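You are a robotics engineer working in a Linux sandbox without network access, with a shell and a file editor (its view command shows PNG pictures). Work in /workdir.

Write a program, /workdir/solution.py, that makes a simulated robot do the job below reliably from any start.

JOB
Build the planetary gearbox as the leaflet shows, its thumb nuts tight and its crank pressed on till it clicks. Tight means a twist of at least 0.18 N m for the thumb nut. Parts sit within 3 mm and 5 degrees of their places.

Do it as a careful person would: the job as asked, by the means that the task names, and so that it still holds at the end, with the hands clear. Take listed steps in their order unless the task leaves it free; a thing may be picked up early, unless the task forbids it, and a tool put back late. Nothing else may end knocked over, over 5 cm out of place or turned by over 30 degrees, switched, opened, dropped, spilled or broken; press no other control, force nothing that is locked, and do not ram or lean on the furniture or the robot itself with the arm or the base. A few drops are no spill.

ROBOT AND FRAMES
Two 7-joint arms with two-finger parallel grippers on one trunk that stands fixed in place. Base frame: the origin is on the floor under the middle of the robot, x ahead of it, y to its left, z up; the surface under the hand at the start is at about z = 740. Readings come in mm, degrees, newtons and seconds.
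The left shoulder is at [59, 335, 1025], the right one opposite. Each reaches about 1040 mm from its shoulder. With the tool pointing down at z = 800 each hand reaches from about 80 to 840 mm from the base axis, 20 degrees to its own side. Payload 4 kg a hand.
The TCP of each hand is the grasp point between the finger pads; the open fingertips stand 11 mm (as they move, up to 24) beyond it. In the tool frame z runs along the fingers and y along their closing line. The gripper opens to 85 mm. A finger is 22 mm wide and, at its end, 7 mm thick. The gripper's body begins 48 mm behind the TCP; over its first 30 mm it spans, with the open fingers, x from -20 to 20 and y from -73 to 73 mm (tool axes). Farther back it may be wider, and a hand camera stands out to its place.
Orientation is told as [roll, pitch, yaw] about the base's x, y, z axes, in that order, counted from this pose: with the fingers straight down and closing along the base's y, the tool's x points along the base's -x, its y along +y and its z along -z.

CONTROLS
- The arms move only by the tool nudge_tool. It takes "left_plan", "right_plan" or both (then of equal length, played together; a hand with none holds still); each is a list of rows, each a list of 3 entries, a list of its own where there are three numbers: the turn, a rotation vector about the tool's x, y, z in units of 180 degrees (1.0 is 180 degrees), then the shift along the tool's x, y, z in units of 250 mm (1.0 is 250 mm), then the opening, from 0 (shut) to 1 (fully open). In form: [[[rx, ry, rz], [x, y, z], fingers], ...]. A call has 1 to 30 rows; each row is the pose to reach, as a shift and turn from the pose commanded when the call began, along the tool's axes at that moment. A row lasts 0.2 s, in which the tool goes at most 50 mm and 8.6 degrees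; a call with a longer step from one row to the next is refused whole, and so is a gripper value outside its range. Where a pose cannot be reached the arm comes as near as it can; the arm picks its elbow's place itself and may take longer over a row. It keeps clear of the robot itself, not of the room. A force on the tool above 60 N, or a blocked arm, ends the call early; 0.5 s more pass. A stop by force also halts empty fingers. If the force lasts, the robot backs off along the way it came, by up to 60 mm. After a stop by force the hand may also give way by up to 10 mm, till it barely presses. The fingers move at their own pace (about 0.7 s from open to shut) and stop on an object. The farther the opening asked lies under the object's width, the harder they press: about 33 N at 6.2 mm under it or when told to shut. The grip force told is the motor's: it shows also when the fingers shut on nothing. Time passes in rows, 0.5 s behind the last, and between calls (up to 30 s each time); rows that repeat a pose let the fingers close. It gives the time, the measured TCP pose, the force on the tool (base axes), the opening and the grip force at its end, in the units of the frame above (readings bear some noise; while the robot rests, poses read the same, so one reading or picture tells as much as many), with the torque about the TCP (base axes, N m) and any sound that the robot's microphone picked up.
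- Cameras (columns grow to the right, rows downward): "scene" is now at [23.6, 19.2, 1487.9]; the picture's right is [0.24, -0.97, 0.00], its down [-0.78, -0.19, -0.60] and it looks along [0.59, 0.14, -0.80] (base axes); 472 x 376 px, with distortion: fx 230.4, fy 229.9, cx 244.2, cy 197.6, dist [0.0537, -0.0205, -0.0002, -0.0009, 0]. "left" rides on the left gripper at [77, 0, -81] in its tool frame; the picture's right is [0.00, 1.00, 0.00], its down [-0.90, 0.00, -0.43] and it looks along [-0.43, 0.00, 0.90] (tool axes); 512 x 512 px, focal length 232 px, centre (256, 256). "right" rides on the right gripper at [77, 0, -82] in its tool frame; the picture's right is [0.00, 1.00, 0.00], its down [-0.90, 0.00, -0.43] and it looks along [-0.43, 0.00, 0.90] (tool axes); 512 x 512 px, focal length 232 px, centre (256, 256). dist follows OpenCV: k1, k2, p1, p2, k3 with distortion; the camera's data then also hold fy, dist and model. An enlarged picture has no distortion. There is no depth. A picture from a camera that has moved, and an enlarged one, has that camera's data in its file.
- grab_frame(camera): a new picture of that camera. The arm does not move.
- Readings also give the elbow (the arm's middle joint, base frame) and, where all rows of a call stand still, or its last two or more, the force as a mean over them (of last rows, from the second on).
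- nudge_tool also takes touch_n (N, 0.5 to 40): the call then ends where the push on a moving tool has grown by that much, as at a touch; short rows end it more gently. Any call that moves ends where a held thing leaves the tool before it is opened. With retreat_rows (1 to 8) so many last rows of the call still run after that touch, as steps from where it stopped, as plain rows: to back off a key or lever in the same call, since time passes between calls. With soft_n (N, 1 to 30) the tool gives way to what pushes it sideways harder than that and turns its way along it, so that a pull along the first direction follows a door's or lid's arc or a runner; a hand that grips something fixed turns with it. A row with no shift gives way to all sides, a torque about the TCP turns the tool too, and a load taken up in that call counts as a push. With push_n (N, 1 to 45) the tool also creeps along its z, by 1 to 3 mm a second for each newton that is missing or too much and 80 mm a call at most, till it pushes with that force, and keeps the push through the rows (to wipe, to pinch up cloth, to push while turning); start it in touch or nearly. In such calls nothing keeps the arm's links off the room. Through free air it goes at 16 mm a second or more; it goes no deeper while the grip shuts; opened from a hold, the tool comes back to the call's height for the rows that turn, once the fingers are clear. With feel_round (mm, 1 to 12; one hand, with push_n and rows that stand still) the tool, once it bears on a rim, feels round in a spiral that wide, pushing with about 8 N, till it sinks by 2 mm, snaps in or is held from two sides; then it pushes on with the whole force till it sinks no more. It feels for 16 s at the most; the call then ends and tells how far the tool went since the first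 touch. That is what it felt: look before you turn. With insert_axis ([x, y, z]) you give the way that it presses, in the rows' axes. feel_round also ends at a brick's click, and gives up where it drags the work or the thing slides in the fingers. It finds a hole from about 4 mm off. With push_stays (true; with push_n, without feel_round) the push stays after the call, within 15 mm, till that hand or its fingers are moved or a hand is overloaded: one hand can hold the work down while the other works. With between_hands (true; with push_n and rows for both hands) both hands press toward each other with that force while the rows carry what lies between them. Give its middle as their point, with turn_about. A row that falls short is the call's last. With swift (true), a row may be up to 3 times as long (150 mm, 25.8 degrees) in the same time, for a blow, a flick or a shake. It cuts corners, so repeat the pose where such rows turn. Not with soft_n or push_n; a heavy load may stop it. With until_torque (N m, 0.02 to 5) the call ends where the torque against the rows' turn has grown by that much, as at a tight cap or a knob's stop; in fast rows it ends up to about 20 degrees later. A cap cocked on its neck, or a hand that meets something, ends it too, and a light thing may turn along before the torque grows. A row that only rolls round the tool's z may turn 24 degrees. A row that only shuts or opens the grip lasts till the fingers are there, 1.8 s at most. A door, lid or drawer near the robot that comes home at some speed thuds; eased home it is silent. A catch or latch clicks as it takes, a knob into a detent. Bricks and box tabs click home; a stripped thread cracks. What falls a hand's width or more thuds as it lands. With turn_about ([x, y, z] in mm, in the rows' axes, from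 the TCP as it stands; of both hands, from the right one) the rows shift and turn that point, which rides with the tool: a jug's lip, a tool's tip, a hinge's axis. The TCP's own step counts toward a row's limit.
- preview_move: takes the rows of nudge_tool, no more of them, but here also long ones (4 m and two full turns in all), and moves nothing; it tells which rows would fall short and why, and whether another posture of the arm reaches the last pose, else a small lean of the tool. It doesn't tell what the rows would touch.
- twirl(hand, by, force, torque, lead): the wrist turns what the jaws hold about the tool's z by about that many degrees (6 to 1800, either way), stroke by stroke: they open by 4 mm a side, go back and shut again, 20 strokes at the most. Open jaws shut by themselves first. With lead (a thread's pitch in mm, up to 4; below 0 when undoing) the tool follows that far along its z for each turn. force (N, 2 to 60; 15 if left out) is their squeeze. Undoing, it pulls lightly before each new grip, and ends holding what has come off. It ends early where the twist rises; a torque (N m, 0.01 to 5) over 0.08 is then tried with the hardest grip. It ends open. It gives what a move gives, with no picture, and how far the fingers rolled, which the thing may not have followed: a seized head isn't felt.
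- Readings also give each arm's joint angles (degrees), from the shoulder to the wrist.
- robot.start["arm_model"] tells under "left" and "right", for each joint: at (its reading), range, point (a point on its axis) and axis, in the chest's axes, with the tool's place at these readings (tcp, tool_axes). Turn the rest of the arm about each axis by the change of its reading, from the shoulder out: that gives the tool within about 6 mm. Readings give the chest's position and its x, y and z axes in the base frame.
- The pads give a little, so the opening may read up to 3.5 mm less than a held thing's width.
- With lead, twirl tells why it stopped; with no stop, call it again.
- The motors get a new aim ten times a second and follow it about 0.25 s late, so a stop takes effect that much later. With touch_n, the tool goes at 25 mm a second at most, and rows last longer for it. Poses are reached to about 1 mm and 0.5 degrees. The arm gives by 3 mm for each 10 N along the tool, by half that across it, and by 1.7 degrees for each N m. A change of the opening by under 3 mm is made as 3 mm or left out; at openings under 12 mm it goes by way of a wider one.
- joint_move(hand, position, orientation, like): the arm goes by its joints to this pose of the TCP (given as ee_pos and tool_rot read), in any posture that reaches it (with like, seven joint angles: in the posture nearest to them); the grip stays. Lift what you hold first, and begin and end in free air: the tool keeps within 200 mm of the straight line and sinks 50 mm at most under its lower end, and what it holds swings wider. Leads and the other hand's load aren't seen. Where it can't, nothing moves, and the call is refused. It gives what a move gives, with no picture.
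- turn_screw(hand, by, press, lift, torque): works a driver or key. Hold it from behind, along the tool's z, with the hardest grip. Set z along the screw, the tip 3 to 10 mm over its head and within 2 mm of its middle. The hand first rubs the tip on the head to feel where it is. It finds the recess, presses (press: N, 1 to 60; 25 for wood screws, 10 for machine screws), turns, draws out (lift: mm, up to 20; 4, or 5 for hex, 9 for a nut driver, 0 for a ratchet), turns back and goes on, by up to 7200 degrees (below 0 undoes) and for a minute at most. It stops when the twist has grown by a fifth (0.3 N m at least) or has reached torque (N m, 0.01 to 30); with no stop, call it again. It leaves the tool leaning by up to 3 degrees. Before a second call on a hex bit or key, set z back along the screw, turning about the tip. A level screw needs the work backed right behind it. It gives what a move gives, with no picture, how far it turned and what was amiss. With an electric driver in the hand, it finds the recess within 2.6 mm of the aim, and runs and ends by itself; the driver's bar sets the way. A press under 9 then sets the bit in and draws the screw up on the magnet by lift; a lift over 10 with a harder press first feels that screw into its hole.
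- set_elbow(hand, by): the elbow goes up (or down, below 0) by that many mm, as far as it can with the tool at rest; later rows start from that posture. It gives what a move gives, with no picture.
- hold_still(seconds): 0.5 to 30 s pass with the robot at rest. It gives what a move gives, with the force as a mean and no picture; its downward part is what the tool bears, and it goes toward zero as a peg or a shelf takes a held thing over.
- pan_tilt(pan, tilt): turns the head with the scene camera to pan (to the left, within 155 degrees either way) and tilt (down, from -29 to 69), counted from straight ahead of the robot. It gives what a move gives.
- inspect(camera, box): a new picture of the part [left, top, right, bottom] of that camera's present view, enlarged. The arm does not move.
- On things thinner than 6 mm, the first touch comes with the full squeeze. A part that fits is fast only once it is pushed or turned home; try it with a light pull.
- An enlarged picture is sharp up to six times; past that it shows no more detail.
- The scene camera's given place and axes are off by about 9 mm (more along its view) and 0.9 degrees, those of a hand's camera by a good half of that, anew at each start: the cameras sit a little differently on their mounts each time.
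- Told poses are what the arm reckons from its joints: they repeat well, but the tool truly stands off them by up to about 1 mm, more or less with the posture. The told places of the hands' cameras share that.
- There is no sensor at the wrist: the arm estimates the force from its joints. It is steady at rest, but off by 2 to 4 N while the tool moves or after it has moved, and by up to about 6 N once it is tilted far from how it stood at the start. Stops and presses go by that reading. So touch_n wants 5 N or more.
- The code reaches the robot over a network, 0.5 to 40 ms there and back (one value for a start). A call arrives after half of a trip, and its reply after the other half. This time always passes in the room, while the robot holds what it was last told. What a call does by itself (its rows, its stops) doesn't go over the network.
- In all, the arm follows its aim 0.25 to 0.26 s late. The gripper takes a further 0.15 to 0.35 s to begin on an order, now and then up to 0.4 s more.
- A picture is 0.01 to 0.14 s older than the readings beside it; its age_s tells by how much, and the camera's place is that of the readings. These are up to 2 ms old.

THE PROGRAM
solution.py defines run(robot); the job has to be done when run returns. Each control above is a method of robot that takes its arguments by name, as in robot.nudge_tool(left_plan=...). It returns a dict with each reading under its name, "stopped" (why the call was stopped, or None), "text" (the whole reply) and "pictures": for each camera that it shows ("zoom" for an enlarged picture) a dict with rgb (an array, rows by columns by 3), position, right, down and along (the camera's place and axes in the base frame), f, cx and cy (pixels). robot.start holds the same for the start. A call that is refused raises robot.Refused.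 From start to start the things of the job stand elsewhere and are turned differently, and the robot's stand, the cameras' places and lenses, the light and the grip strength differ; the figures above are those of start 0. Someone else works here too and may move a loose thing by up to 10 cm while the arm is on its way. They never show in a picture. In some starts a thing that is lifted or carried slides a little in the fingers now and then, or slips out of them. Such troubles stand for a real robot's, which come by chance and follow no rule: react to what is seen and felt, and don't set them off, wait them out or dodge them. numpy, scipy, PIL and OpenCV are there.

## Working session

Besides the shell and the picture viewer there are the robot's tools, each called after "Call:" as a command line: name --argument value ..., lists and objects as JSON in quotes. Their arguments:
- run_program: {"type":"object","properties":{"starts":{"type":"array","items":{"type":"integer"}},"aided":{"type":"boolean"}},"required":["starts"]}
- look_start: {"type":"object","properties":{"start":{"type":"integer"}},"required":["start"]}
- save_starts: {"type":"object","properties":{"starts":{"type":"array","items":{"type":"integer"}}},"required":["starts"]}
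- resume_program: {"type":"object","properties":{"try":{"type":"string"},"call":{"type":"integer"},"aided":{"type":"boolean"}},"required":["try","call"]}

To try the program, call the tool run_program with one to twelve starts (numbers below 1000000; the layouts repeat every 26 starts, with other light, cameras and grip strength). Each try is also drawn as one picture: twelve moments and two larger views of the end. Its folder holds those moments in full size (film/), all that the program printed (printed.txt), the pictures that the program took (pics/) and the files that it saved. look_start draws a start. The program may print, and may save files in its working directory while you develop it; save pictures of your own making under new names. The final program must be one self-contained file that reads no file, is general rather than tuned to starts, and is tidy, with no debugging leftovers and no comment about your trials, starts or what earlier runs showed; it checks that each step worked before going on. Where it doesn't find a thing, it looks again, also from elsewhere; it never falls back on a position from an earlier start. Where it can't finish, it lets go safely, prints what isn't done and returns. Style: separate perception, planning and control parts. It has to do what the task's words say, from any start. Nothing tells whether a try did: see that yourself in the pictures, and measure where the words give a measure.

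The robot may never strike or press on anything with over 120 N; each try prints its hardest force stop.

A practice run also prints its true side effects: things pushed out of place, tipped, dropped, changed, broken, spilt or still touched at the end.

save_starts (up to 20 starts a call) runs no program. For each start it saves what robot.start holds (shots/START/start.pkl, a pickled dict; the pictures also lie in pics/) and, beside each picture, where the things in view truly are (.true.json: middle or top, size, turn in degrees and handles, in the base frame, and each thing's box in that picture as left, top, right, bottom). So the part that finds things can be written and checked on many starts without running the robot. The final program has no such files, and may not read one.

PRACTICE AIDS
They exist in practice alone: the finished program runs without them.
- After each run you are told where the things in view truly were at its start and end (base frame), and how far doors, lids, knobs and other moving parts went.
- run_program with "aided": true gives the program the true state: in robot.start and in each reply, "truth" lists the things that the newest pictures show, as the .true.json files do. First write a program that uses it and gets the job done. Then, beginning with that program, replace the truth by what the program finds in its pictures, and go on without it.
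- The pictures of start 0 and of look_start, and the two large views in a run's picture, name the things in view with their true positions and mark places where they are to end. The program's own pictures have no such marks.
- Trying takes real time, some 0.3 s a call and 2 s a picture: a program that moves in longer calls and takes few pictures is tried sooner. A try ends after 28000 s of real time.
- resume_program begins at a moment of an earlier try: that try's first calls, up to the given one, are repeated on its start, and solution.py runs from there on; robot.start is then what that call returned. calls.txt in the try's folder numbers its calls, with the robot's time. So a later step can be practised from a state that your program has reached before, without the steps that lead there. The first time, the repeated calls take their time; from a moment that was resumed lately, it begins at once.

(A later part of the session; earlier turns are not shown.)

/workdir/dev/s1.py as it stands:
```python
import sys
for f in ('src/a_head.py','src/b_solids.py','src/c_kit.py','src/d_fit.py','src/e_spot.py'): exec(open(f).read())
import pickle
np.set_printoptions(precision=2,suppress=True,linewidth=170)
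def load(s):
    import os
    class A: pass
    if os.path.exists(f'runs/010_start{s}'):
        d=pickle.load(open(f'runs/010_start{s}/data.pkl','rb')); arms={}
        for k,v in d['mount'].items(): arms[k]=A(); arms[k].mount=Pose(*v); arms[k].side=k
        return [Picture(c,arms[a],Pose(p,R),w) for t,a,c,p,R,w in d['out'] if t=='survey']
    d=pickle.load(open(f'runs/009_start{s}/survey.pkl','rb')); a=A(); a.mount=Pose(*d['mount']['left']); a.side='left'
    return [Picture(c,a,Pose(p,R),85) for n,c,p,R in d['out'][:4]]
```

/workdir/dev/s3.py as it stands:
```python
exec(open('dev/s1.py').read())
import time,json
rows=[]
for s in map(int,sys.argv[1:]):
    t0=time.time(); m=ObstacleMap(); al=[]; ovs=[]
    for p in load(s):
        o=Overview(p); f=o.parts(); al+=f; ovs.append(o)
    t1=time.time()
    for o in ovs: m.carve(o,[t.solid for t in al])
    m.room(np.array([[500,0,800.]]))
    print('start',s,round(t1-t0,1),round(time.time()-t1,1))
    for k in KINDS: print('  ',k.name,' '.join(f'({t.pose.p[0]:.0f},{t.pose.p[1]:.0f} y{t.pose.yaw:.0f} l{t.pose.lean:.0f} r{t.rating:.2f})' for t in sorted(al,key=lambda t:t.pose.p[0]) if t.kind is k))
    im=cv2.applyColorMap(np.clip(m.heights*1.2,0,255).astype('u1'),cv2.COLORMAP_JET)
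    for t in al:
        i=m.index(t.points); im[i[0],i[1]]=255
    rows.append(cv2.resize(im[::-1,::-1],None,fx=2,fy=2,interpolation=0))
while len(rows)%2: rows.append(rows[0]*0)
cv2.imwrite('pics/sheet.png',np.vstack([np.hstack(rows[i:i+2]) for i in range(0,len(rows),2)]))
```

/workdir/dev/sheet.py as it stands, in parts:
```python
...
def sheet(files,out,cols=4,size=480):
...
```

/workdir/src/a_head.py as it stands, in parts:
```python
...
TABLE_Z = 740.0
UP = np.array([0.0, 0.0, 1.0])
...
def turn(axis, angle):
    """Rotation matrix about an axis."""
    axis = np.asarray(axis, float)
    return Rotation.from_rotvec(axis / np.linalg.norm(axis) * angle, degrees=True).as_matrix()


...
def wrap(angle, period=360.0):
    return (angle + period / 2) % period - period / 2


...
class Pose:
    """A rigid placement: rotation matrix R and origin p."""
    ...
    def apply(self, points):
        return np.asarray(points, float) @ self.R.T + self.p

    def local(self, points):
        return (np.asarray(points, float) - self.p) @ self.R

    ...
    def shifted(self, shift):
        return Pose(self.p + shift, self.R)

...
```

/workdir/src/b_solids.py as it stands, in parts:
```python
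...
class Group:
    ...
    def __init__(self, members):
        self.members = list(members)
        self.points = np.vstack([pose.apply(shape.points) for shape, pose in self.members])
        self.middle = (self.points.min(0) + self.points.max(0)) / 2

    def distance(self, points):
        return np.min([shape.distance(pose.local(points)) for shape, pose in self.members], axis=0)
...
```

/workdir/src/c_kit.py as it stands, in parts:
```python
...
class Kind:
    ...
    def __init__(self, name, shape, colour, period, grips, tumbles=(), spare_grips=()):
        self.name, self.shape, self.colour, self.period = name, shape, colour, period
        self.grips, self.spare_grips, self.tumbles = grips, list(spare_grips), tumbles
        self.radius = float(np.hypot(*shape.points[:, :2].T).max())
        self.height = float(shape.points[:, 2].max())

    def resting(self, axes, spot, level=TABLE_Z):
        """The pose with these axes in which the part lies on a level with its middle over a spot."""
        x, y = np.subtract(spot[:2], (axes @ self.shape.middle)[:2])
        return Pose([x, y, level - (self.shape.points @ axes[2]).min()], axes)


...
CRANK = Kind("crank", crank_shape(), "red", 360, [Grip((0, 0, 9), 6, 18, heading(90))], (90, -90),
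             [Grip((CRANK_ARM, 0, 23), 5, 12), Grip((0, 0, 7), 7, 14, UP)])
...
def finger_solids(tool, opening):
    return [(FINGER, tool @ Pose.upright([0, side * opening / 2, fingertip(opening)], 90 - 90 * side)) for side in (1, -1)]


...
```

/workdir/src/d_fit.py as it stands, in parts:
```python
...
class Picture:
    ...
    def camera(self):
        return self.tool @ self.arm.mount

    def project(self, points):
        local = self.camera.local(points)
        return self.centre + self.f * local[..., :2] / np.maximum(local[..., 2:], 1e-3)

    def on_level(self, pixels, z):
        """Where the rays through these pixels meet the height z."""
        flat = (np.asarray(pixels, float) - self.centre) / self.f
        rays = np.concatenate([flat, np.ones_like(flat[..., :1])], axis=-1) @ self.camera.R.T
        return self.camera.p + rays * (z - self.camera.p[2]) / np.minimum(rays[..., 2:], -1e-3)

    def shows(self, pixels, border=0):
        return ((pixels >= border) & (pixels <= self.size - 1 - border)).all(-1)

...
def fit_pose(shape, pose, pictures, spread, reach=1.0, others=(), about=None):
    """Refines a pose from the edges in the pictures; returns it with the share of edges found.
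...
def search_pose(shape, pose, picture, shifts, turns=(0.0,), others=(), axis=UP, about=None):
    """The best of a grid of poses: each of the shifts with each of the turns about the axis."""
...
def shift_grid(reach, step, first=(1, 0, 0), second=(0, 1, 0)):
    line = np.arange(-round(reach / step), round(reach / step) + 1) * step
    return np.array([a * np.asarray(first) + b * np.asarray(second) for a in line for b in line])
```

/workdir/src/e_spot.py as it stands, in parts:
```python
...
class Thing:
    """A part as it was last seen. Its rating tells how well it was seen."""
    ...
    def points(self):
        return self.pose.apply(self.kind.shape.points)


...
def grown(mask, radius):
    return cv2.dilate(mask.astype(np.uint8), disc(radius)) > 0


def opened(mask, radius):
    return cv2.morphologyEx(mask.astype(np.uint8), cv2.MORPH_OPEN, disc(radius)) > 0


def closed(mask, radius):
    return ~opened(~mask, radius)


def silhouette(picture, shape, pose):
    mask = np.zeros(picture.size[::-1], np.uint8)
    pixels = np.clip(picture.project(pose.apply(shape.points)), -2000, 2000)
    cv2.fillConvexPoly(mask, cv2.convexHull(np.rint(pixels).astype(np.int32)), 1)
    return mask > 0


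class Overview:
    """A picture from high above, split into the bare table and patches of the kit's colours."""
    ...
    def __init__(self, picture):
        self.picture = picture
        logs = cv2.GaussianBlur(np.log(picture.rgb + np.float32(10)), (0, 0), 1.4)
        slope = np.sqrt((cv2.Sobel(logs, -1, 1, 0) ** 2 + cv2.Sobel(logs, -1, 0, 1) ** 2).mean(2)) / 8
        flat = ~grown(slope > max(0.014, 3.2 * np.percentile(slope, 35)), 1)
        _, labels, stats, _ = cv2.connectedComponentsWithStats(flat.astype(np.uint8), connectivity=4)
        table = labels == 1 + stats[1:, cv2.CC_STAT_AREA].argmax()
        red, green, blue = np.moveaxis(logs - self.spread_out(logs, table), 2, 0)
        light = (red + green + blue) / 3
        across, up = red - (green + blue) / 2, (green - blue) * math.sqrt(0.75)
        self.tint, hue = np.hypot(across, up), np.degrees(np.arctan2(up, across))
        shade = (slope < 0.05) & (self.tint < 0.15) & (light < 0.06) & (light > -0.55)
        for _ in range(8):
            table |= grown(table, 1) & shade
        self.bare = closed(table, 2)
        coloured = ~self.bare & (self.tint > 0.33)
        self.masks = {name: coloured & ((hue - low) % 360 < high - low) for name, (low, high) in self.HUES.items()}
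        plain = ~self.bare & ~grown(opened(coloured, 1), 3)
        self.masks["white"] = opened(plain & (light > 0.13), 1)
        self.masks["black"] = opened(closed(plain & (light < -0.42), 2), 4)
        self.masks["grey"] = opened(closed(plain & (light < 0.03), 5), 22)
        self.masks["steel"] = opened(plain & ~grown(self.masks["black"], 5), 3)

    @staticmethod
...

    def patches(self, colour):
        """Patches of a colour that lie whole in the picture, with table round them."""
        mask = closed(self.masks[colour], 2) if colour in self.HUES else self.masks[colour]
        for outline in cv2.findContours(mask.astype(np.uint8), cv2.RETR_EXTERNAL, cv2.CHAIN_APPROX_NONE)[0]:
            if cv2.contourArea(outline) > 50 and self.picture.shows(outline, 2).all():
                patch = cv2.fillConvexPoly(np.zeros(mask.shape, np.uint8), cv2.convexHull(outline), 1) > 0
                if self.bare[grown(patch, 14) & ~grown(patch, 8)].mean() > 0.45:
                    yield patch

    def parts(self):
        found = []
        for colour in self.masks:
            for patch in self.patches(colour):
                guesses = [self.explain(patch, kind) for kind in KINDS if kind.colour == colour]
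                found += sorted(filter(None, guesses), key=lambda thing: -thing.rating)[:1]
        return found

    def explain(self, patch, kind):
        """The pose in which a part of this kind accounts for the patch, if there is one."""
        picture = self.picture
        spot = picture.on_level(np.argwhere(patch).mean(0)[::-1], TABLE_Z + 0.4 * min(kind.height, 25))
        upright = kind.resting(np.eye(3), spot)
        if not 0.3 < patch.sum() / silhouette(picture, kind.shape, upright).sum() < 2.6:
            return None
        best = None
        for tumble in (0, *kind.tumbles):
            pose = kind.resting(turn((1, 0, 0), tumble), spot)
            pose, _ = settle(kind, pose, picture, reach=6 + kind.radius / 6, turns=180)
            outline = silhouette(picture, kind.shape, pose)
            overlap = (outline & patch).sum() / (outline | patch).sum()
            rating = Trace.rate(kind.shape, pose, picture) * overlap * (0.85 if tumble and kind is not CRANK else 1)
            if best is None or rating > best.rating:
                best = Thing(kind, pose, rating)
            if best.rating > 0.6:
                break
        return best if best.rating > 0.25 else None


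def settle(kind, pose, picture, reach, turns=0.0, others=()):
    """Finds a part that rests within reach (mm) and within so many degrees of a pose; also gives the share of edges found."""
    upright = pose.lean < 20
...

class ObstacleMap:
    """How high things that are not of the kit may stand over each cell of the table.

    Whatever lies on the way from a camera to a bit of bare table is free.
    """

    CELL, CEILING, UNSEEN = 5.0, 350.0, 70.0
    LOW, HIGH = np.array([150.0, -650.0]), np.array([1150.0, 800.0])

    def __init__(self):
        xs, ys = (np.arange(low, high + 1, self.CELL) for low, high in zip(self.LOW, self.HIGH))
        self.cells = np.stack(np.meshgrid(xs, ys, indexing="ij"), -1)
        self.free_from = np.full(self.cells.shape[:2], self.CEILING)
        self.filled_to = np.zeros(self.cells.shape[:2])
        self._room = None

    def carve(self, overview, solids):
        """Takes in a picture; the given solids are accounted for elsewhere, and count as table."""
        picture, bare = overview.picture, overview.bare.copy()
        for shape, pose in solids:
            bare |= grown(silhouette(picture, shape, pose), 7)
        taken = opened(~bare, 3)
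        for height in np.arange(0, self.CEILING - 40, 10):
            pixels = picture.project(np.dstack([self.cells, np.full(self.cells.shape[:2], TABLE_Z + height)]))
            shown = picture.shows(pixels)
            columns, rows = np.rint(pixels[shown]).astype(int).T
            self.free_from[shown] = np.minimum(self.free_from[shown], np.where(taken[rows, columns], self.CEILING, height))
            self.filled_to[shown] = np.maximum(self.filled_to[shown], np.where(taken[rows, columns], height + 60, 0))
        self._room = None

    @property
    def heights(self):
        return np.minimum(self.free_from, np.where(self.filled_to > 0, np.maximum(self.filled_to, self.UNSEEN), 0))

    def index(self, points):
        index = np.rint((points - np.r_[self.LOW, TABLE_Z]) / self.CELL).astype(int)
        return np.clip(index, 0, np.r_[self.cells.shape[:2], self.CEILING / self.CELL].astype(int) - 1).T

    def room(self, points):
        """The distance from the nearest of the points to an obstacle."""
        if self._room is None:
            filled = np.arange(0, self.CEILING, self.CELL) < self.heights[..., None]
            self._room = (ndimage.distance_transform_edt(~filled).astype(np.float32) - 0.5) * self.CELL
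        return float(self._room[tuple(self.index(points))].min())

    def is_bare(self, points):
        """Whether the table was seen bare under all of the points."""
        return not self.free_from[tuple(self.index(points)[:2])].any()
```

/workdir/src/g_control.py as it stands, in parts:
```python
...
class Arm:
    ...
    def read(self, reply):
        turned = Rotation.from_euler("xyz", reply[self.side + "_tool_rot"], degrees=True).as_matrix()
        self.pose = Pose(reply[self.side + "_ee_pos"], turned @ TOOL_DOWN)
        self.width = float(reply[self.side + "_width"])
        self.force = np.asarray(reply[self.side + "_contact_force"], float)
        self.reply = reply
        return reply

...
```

View /workdir/pics/sheet.png

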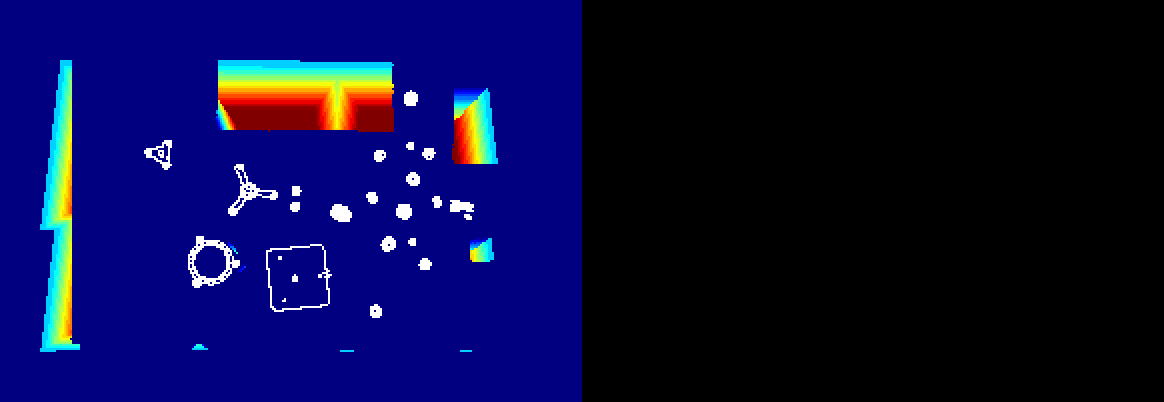

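```bash
cd /workdir; python3 - <<'E'
exec(open('dev/s1.py').read())
for s,a,b in ((4,(219,322),(170,0)),(10,(216,239),(187,0)),(3,(291,324),(333,0))):
    p=load(s)[1]; A=p.on_level(np.array(a,float),740); B=p.on_level(np.array(b,float),740); c=p.camera.p
    t=(A[1]-c[1])/(B[1]-c[1]); Q=c+t*(B-c); print(s,A,Q,math.degrees(math.atan2(Q[2]-740,Q[0]-A[0])))
E
python3 - <<'E'
s=open('/workdir/src/e_spot.py').read()
a=s.index('    def patches(self'); b=s.index('class ObstacleMap')
s=s[:a]+'''    def patches(self, colour):
        """Hulls of the patches of a colour that lie whole in the picture, with table round them."""
        mask = closed(self.masks[colour], 2) if colour in self.HUES else self.masks[colour]
        for outline in cv2.findContours(mask.astype(np.uint8), cv2.RETR_EXTERNAL, cv2.CHAIN_APPROX_NONE)[0]:
            if cv2.contourArea(outline) > 50 and self.picture.shows(outline, 2).all():
                hull = cv2.convexHull(outline.astype(np.float32))
                outward = outline[:, 0] - centroid(hull)
                beside = outline[:, 0] + 11 * outward / np.maximum(np.linalg.norm(outward, axis=1, keepdims=True), 1)
                columns, rows = np.clip(beside, 0, self.picture.size - 1).astype(int).T
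                if self.bare[rows, columns].mean() > 0.45:
                    yield hull

    def parts(self, kinds):
        found = []
        for colour in self.masks:
            for patch in self.patches(colour):
                guesses = [self.explain(patch, kind) for kind in kinds if kind.colour == colour]
                found += sorted(filter(None, guesses), key=lambda thing: -thing.rating)[:1]
        return found

    def likely_poses(self, patch, kind, tumble):
        """The few poses, in one way of lying, whose outlines are most like the patch."""
        picture, ranked = self.picture, []
        middle = picture.on_level(centroid(patch), TABLE_Z + kind.shape.middle[2])
        for yaw in np.arange(0, 360 if tumble % 180 else kind.period if kind.outline_turns else 1, 7.5):
            pose = kind.resting(turn(UP, yaw) @ turn((1, 0, 0), tumble), middle)
            pose = pose.shifted(middle - picture.on_level(centroid(outline_of(picture, kind.shape, pose)), middle[2]))
            ranked.append((overlap(patch, outline_of(picture, kind.shape, pose)), yaw, pose))
        chosen = []
        for share, yaw, pose in sorted(ranked, key=lambda entry: -entry[0]):
            if share > 0.45 and all(abs(wrap(yaw - other, 360 if tumble else kind.period or 360)) > 70 for other, _ in chosen):
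                chosen.append((yaw, pose))
        return [pose for _, pose in chosen[:4]]

    def explain(self, patch, kind):
        """The part of this kind that accounts for the patch, if there is one."""
        best = Thing(kind, None, 0.3)
        for tumble in (0, *kind.tumbles):
            for pose in self.likely_poses(patch, kind, tumble):
                pose, support = settle(kind, pose, self.picture, reach=4 + kind.radius / 12, turns=8 if kind.outline_turns else 30)
                rating = support * math.sqrt(overlap(patch, outline_of(self.picture, kind.shape, pose)))
                if rating > best.rating + (0.05 if tumble else 0):
                    best = Thing(kind, pose, rating)
            if best.rating > 0.5 and kind is not CRANK:
                break
        return best if best.pose else None


def settle(kind, pose, picture, reach, turns=0.0, others=()):
    """Finds a part that rests within reach (mm) and within so many degrees of a pose; also gives the share of edges found."""
    level = abs(pose.R[2, 2]) > 0.94
    period = (kind.period or 0) if level else 360
    span = min(turns, period / 2)
    step = max(reach / 5, 0.5)
    count = math.ceil(span / np.clip(math.degrees(1.5 * step / kind.shape.radius), 2, 10))
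    pose, _ = search_pose(kind.shape, pose, picture, shift_grid(reach, step), np.linspace(-span, span, 2 * count + 1),
                          others, about=pose.apply(kind.shape.middle))
    rocking = 0 if level else 2
    return fit_pose(kind.shape, pose, [picture], (3, 3, 0.3, rocking, rocking, 5 if period else 0), max(1.5 * step, 1), others)


'''+s[b:]
s=s.replace('''def silhouette(picture, shape, pose):
    mask = np.zeros(picture.size[::-1], np.uint8)
    pixels = np.clip(picture.project(pose.apply(shape.points)), -2000, 2000)
    cv2.fillConvexPoly(mask, cv2.convexHull(np.rint(pixels).astype(np.int32)), 1)
    return mask > 0
''','''def outline_of(picture, shape, pose):
    """The convex outline that a shape has in a picture."""
    return cv2.convexHull(np.clip(picture.project(pose.apply(shape.points)), -2000, 2000).astype(np.float32))


def silhouette(picture, shape, pose):
    corners = np.rint(outline_of(picture, shape, pose)).astype(np.int32)
    return cv2.fillConvexPoly(np.zeros(picture.size[::-1], np.uint8), corners, 1) > 0


def centroid(outline):
    moments = cv2.moments(outline)
    return np.array([moments["m10"], moments["m01"]]) / max(moments["m00"], 1e-6)


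def overlap(first, second):
    """The area that two convex outlines share, as a part of the area that they cover."""
    shared = cv2.intersectConvexConvex(first, second)[0]
    return max(shared, 0.0) / (cv2.contourArea(first) + cv2.contourArea(second) - shared)


def touching(mask, seeds):
    """The connected pieces of a mask that hold one of the seeds."""
    labels = cv2.connectedComponents(mask.astype(np.uint8))[1]
    return mask & np.isin(labels, labels[mask & seeds])
''')
s=s.replace('''        self.masks["black"] = opened(closed(plain & (light < -0.42), 2), 4)
        self.masks["grey"] = opened(closed(plain & (light < 0.03), 5), 22)
        self.masks["steel"] = opened(plain & ~grown(self.masks["black"], 5), 3)
''','''        black = opened(closed(plain & (light < -0.42), 2), 3)
        handle = touching(black, grown(opened(self.masks["red"], 2), 7))
        self.masks["red"] = closed(self.masks["red"] | handle, 4)
        self.masks["black"] = black & ~handle
        self.masks["steel"] = opened(plain & ~grown(black, 5), 3)
        self.masks["grey"] = opened(~self.bare, 22)
''')
a=s.index('class ObstacleMap')
s=s[:a]+'''class ObstacleMap:
    """How high things that are not of the kit may stand over each cell of the table.

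    Whatever lies on the way from a camera to a bit of bare table is free. The only tall things
    are leaflets on stands, whose fronts lean away from the robot.
    """

    CELL, CEILING, UNSEEN = 5.0, 350.0, 70.0
    FRONT_STEP, FRONT_SLOPE = 45.0, 3.2
    LOW, HIGH = np.array([150.0, -650.0]), np.array([1150.0, 800.0])

    def __init__(self):
        xs, ys = (np.arange(low, high + 1, self.CELL) for low, high in zip(self.LOW, self.HIGH))
        self.cells = np.stack(np.meshgrid(xs, ys, indexing="ij"), -1)
        self.free_from = np.full(self.cells.shape[:2], self.CEILING)
        self.seen = np.zeros(self.cells.shape[:2], bool)
        self._room = None

    def carve(self, overview, solids):
        """Takes in a picture; the given solids are accounted for elsewhere, and count as table."""
        picture, bare = overview.picture, overview.bare.copy()
        for shape, pose in solids:
            bare |= grown(silhouette(picture, shape, pose), 7)
        taken = opened(~bare, 3)
        fingers = np.any([silhouette(picture, *finger) for finger in finger_solids(picture.tool, picture.opening)], axis=0)
        fingers = grown(fingers, 12)
        for height in np.arange(0, self.CEILING - 40, 10):
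            pixels = picture.project(np.dstack([self.cells, np.full(self.cells.shape[:2], TABLE_Z + height)]))
            columns, rows = np.moveaxis(np.rint(np.clip(pixels, 0, picture.size - 1)).astype(int), 2, 0)
            shown = picture.shows(pixels) & ~fingers[rows, columns]
            self.free_from = np.where(shown & ~taken[rows, columns], np.minimum(self.free_from, height), self.free_from)
            self.seen |= shown
        self._room = None

    @property
    def heights(self):
        heights = np.where(self.seen, self.free_from, self.UNSEEN)
        rows = np.arange(len(heights))[:, None]
        behind_front = rows - np.maximum.accumulate(np.where((heights == 0) | ~self.seen, rows, 0), axis=0)
        return np.minimum(heights, np.maximum(self.FRONT_STEP + self.FRONT_SLOPE * self.CELL * behind_front, ~self.seen * self.UNSEEN))

'''+s[s.index('    def index(self, points)'):]
s+='''

def calibrate_mount(arm, sightings, height):
    """Corrects where the camera sits on the hand; returns the largest miss that remains, in mm.

    sightings pairs tool poses with where the camera saw one fixed point, which is at the given height.
    """
    told = arm.mount

    def mount_for(x):
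        return told @ Pose(x[:3], Rotation.from_rotvec(x[3:6], degrees=True).as_matrix())

    def misses(x):
        for tool, seen in sightings:
            miss = (tool @ mount_for(x)).local([x[6], x[7], height]) - seen
            ray = seen / np.linalg.norm(seen)
            yield miss - 0.93 * ray * (miss @ ray)

    start = np.r_[np.zeros(6), np.mean([(tool @ told).apply(seen) for tool, seen in sightings], axis=0)[:2]]
    best = optimize.least_squares(lambda x: np.r_[np.ravel(list(misses(x))) / 0.12, x[:3] / 5, x[3:6] / 0.8], start).x
    return mount_for(best), float(np.linalg.norm(list(misses(best)), axis=1).max())
'''
s=s.replace('"""Corrects where the camera sits on the hand; returns the largest miss that remains, in mm.','"""Where the camera truly sits on the hand, and the largest miss (mm) that this leaves.')
open('/workdir/src/e_spot.py','w').write(s)
s=open('/workdir/src/c_kit.py').read()
s=s.replace("        self.height = float(shape.points[:, 2].max())\n","        self.height = float(shape.points[:, 2].max())\n        self.outline_turns = (period or 0) > 60\n")
open('/workdir/src/c_kit.py','w').write(s)
s=open('/workdir/src/b_solids.py').read()
s=s.replace('''        self.points = np.vstack([pose.apply(shape.points) for shape, pose in self.members])
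        self.middle = (self.points.min(0) + self.points.max(0)) / 2
''','''        self.points = np.vstack([pose.apply(shape.points) for shape, pose in self.members])
        self.middle = (self.points.min(0) + self.points.max(0)) / 2
        self.radius = float(np.linalg.norm(self.points - self.middle, axis=1).max())
''')
open('/workdir/src/b_solids.py','w').write(s)
E
sed -i 's/o.parts()/o.parts(KINDS)/' dev/s3.py; python3 dev/s3.py 11 4 10 3 | cut -c1-260
```

```text
4 [ 756.97 -176.39  740.  ] [ 858.57 -176.39  929.13] 61.75494614386409
10 [ 824.03 -176.16  740.  ] [ 899.49 -176.16  871.72] 60.19594126165183
3 [ 754.28 -242.88  740.  ] [ 869.45 -242.88  914.2 ] 56.528646175446745
start 11 10.5 2.8
   base 
   bearing (511,169 y0 l0 r0.72) (656,10 y0 l0 r0.53) (658,6 y0 l0 r0.70)
   carrier (595,518 y93 l0 r0.71)
   bush (471,-143 y0 l0 r0.70) (714,-29 y0 l0 r0.66) (714,-33 y0 l0 r0.83) (773,173 y0 l0 r0.70)
   planet gear (532,-143 y-13 l0 r0.74) (695,-278 y-13 l0 r0.74) (754,-174 y6 l0 r0.78)
   sun gear (487,96 y29 l0 r0.67)
   ring gear (595,350 y23 l0 r0.76)
   spacer (632,-329 y150 l87 r0.39) (645,12 y0 l0 r0.31) (671,-51 y0 l0 r0.51) (672,-52 y0 l0 r0.60) (674,-54 y0 l0 r0.42) (690,-214 y0 l0 r0.56)
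   bridge (773,322 y50 l0 r0.88)
   thumb nut (405,-8 y2 l0 r0.60) (405,-12 y5 l0 r0.75) (540,-238 y2 l0 r0.62) (605,-139 y-6 l0 r0.62) (610,-141 y5 l0 r0.59)
   crank (806,30 y110 l84 r0.78)
start 4 18.2 3.6
   base (587,194 y83 l0 r0.79)
   bearing (564,-45 y0 l0 r0.57) (576,-38 y0 l0 r0.60) (646,-64 y0 l0 r0.67) (654,-58 y0 l0 r0.61) (660,-56 y0 l0 r0.58)
   carrier (645,542 y45 l0 r0.74)
   bush (563,13 y0 l0 r0.64) (778,225 y0 l0 r0.66) (954,-77 y0 l0 r0.60)
   planet gear (643,-139 y-7 l0 r0.78) (649,-135 y-7 l0 r0.79) (700,25 y4 l0 r0.79) (746,156 y-3 l0 r0.86)
   sun gear (837,-85 y20 l0 r0.64)
   ring gear (500,402 y76 l0 r0.80)
   spacer (437,7 y0 l0 r0.77) (506,-42 y0 l0 r0.78) (617,-17 y0 l0 r0.54) (617,-18 y0 l0 r0.70) (624,-12 y0 l0 r0.60) (649,568 y117 l93 r0.38) (650,-152 y7 l92 r0.37) (651,-151 y1 l88 r0.38) (658,-68 y52 l94 r0.40) (661,511 y4 l96 r0.41) (672,516 y-20 l96 r0.4
   bridge 
   thumb nut (410,173 y-8 l0 r0.77) (518,-148 y-5 l0 r0.68) (789,22 y4 l0 r0.66)
   crank (759,-100 y76 l87 r0.80)
start 10 17.0 2.7
   base (457,66 y-174 l0 r0.84)
   bearing (374,-137 y0 l0 r0.60) (704,-231 y0 l0 r0.63)
   carrier (768,399 y56 l0 r0.78)
   bush (634,64 y0 l0 r0.64) (637,64 y0 l0 r0.73) (654,-130 y0 l0 r0.51) (662,-126 y0 l0 r0.65) (674,62 y0 l0 r0.70) (677,61 y0 l0 r0.69)
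   planet gear (542,-169 y7 l0 r0.71) (615,-57 y-14 l0 r0.71) (620,-54 y16 l0 r0.69) (621,-209 y-14 l0 r0.69) (621,-43 y-13 l0 r0.80) (623,-43 y16 l0 r0.80) (626,-206 y-13 l0 r0.72)
   sun gear (906,-225 y31 l0 r0.62)
   ring gear (497,276 y46 l0 r0.76)
   spacer (546,-229 y0 l0 r0.69) (644,-291 y0 l0 r0.65) (652,-289 y0 l0 r0.69) (707,-235 y55 l90 r0.38) (734,379 y105 l90 r0.36) (788,-225 y0 l0 r0.61)
   bridge (674,181 y52 l0 r0.87)
   thumb nut (492,-260 y8 l0 r0.68) (763,-146 y3 l0 r0.61) (769,-270 y-0 l0 r0.73)
   crank (641,-336 y-110 l90 r0.72) (649,-331 y-100 l83 r0.81)
start 3 20.4 3.1
   base (577,170 y174 l0 r0.79)
   bearing (700,232 y0 l0 r0.65) (701,236 y0 l0 r0.61) (838,-63 y0 l0 r0.53) (849,-85 y0 l0 r0.55)
   carrier (783,534 y25 l0 r0.72)
   bush (704,-283 y0 l0 r0.72) (753,-206 y0 l0 r0.61) (764,-123 y0 l0 r0.52)
   planet gear (406,163 y16 l0 r0.81) (514,-202 y-10 l0 r0.76) (675,40 y1 l0 r0.76) (678,38 y1 l0 r0.78)
   sun gear (772,187 y2 l0 r0.65)
   ring gear (550,381 y73 l0 r0.78)
   spacer (521,-132 y0 l0 r0.65) (568,-333 y0 l0 r0.37) (625,-70 y0 l0 r0.76) (631,-90 y0 l0 r0.44) (637,-91 y0 l0 r0.61) (689,-79 y0 l0 r0.74) (700,-101 y0 l0 r0.61) (702,222 y68 l95 r0.50) (704,245 y0 l0 r0.33)
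   bridge (692,386 y38 l0 r0.86)
   thumb nut (451,258 y-6 l0 r0.65) (453,260 y-7 l0 r0.67) (516,-56 y5 l0 r0.61) (527,-76 y-12 l0 r0.56) (572,-16 y12 l0 r0.62) (583,-38 y-4 l0 r0.51)
   crank (458,-15 y-128 l92 r0.72) (469,-37 y-113 l85 r0.89)
```

```bash
cd /workdir; cat > dev/s4.py <<'E'
exec(open('dev/s1.py').read())
ims=[]
for s,i,c in ((11,5,(195,320)),(4,3,(320,380)),(3,4,(165,385)),(4,0,(45,245)),(10,1,(272,280)),(11,0,(60,60))):
    o=Overview(load(s)[i]); im=o.picture.rgb[:,:,::-1].copy(); m=im*0+40
    m[~o.bare]=90
    for n,col in (('steel',(255,255,0)),('white',(255,255,255)),('blue',(255,0,0)),('black',(0,0,0))): m[o.masks[n]]=col
    h=90 if i==3 else 45
    ims.append(np.vstack([cv2.resize(cv2.getRectSubPix(a,(2*h,2*h),c),(270,270),interpolation=0) for a in (im,m)]))
cv2.imwrite('pics/sheet.png',np.hstack(ims))
E
python3 dev/s4.py
```

```text
(no output)
```

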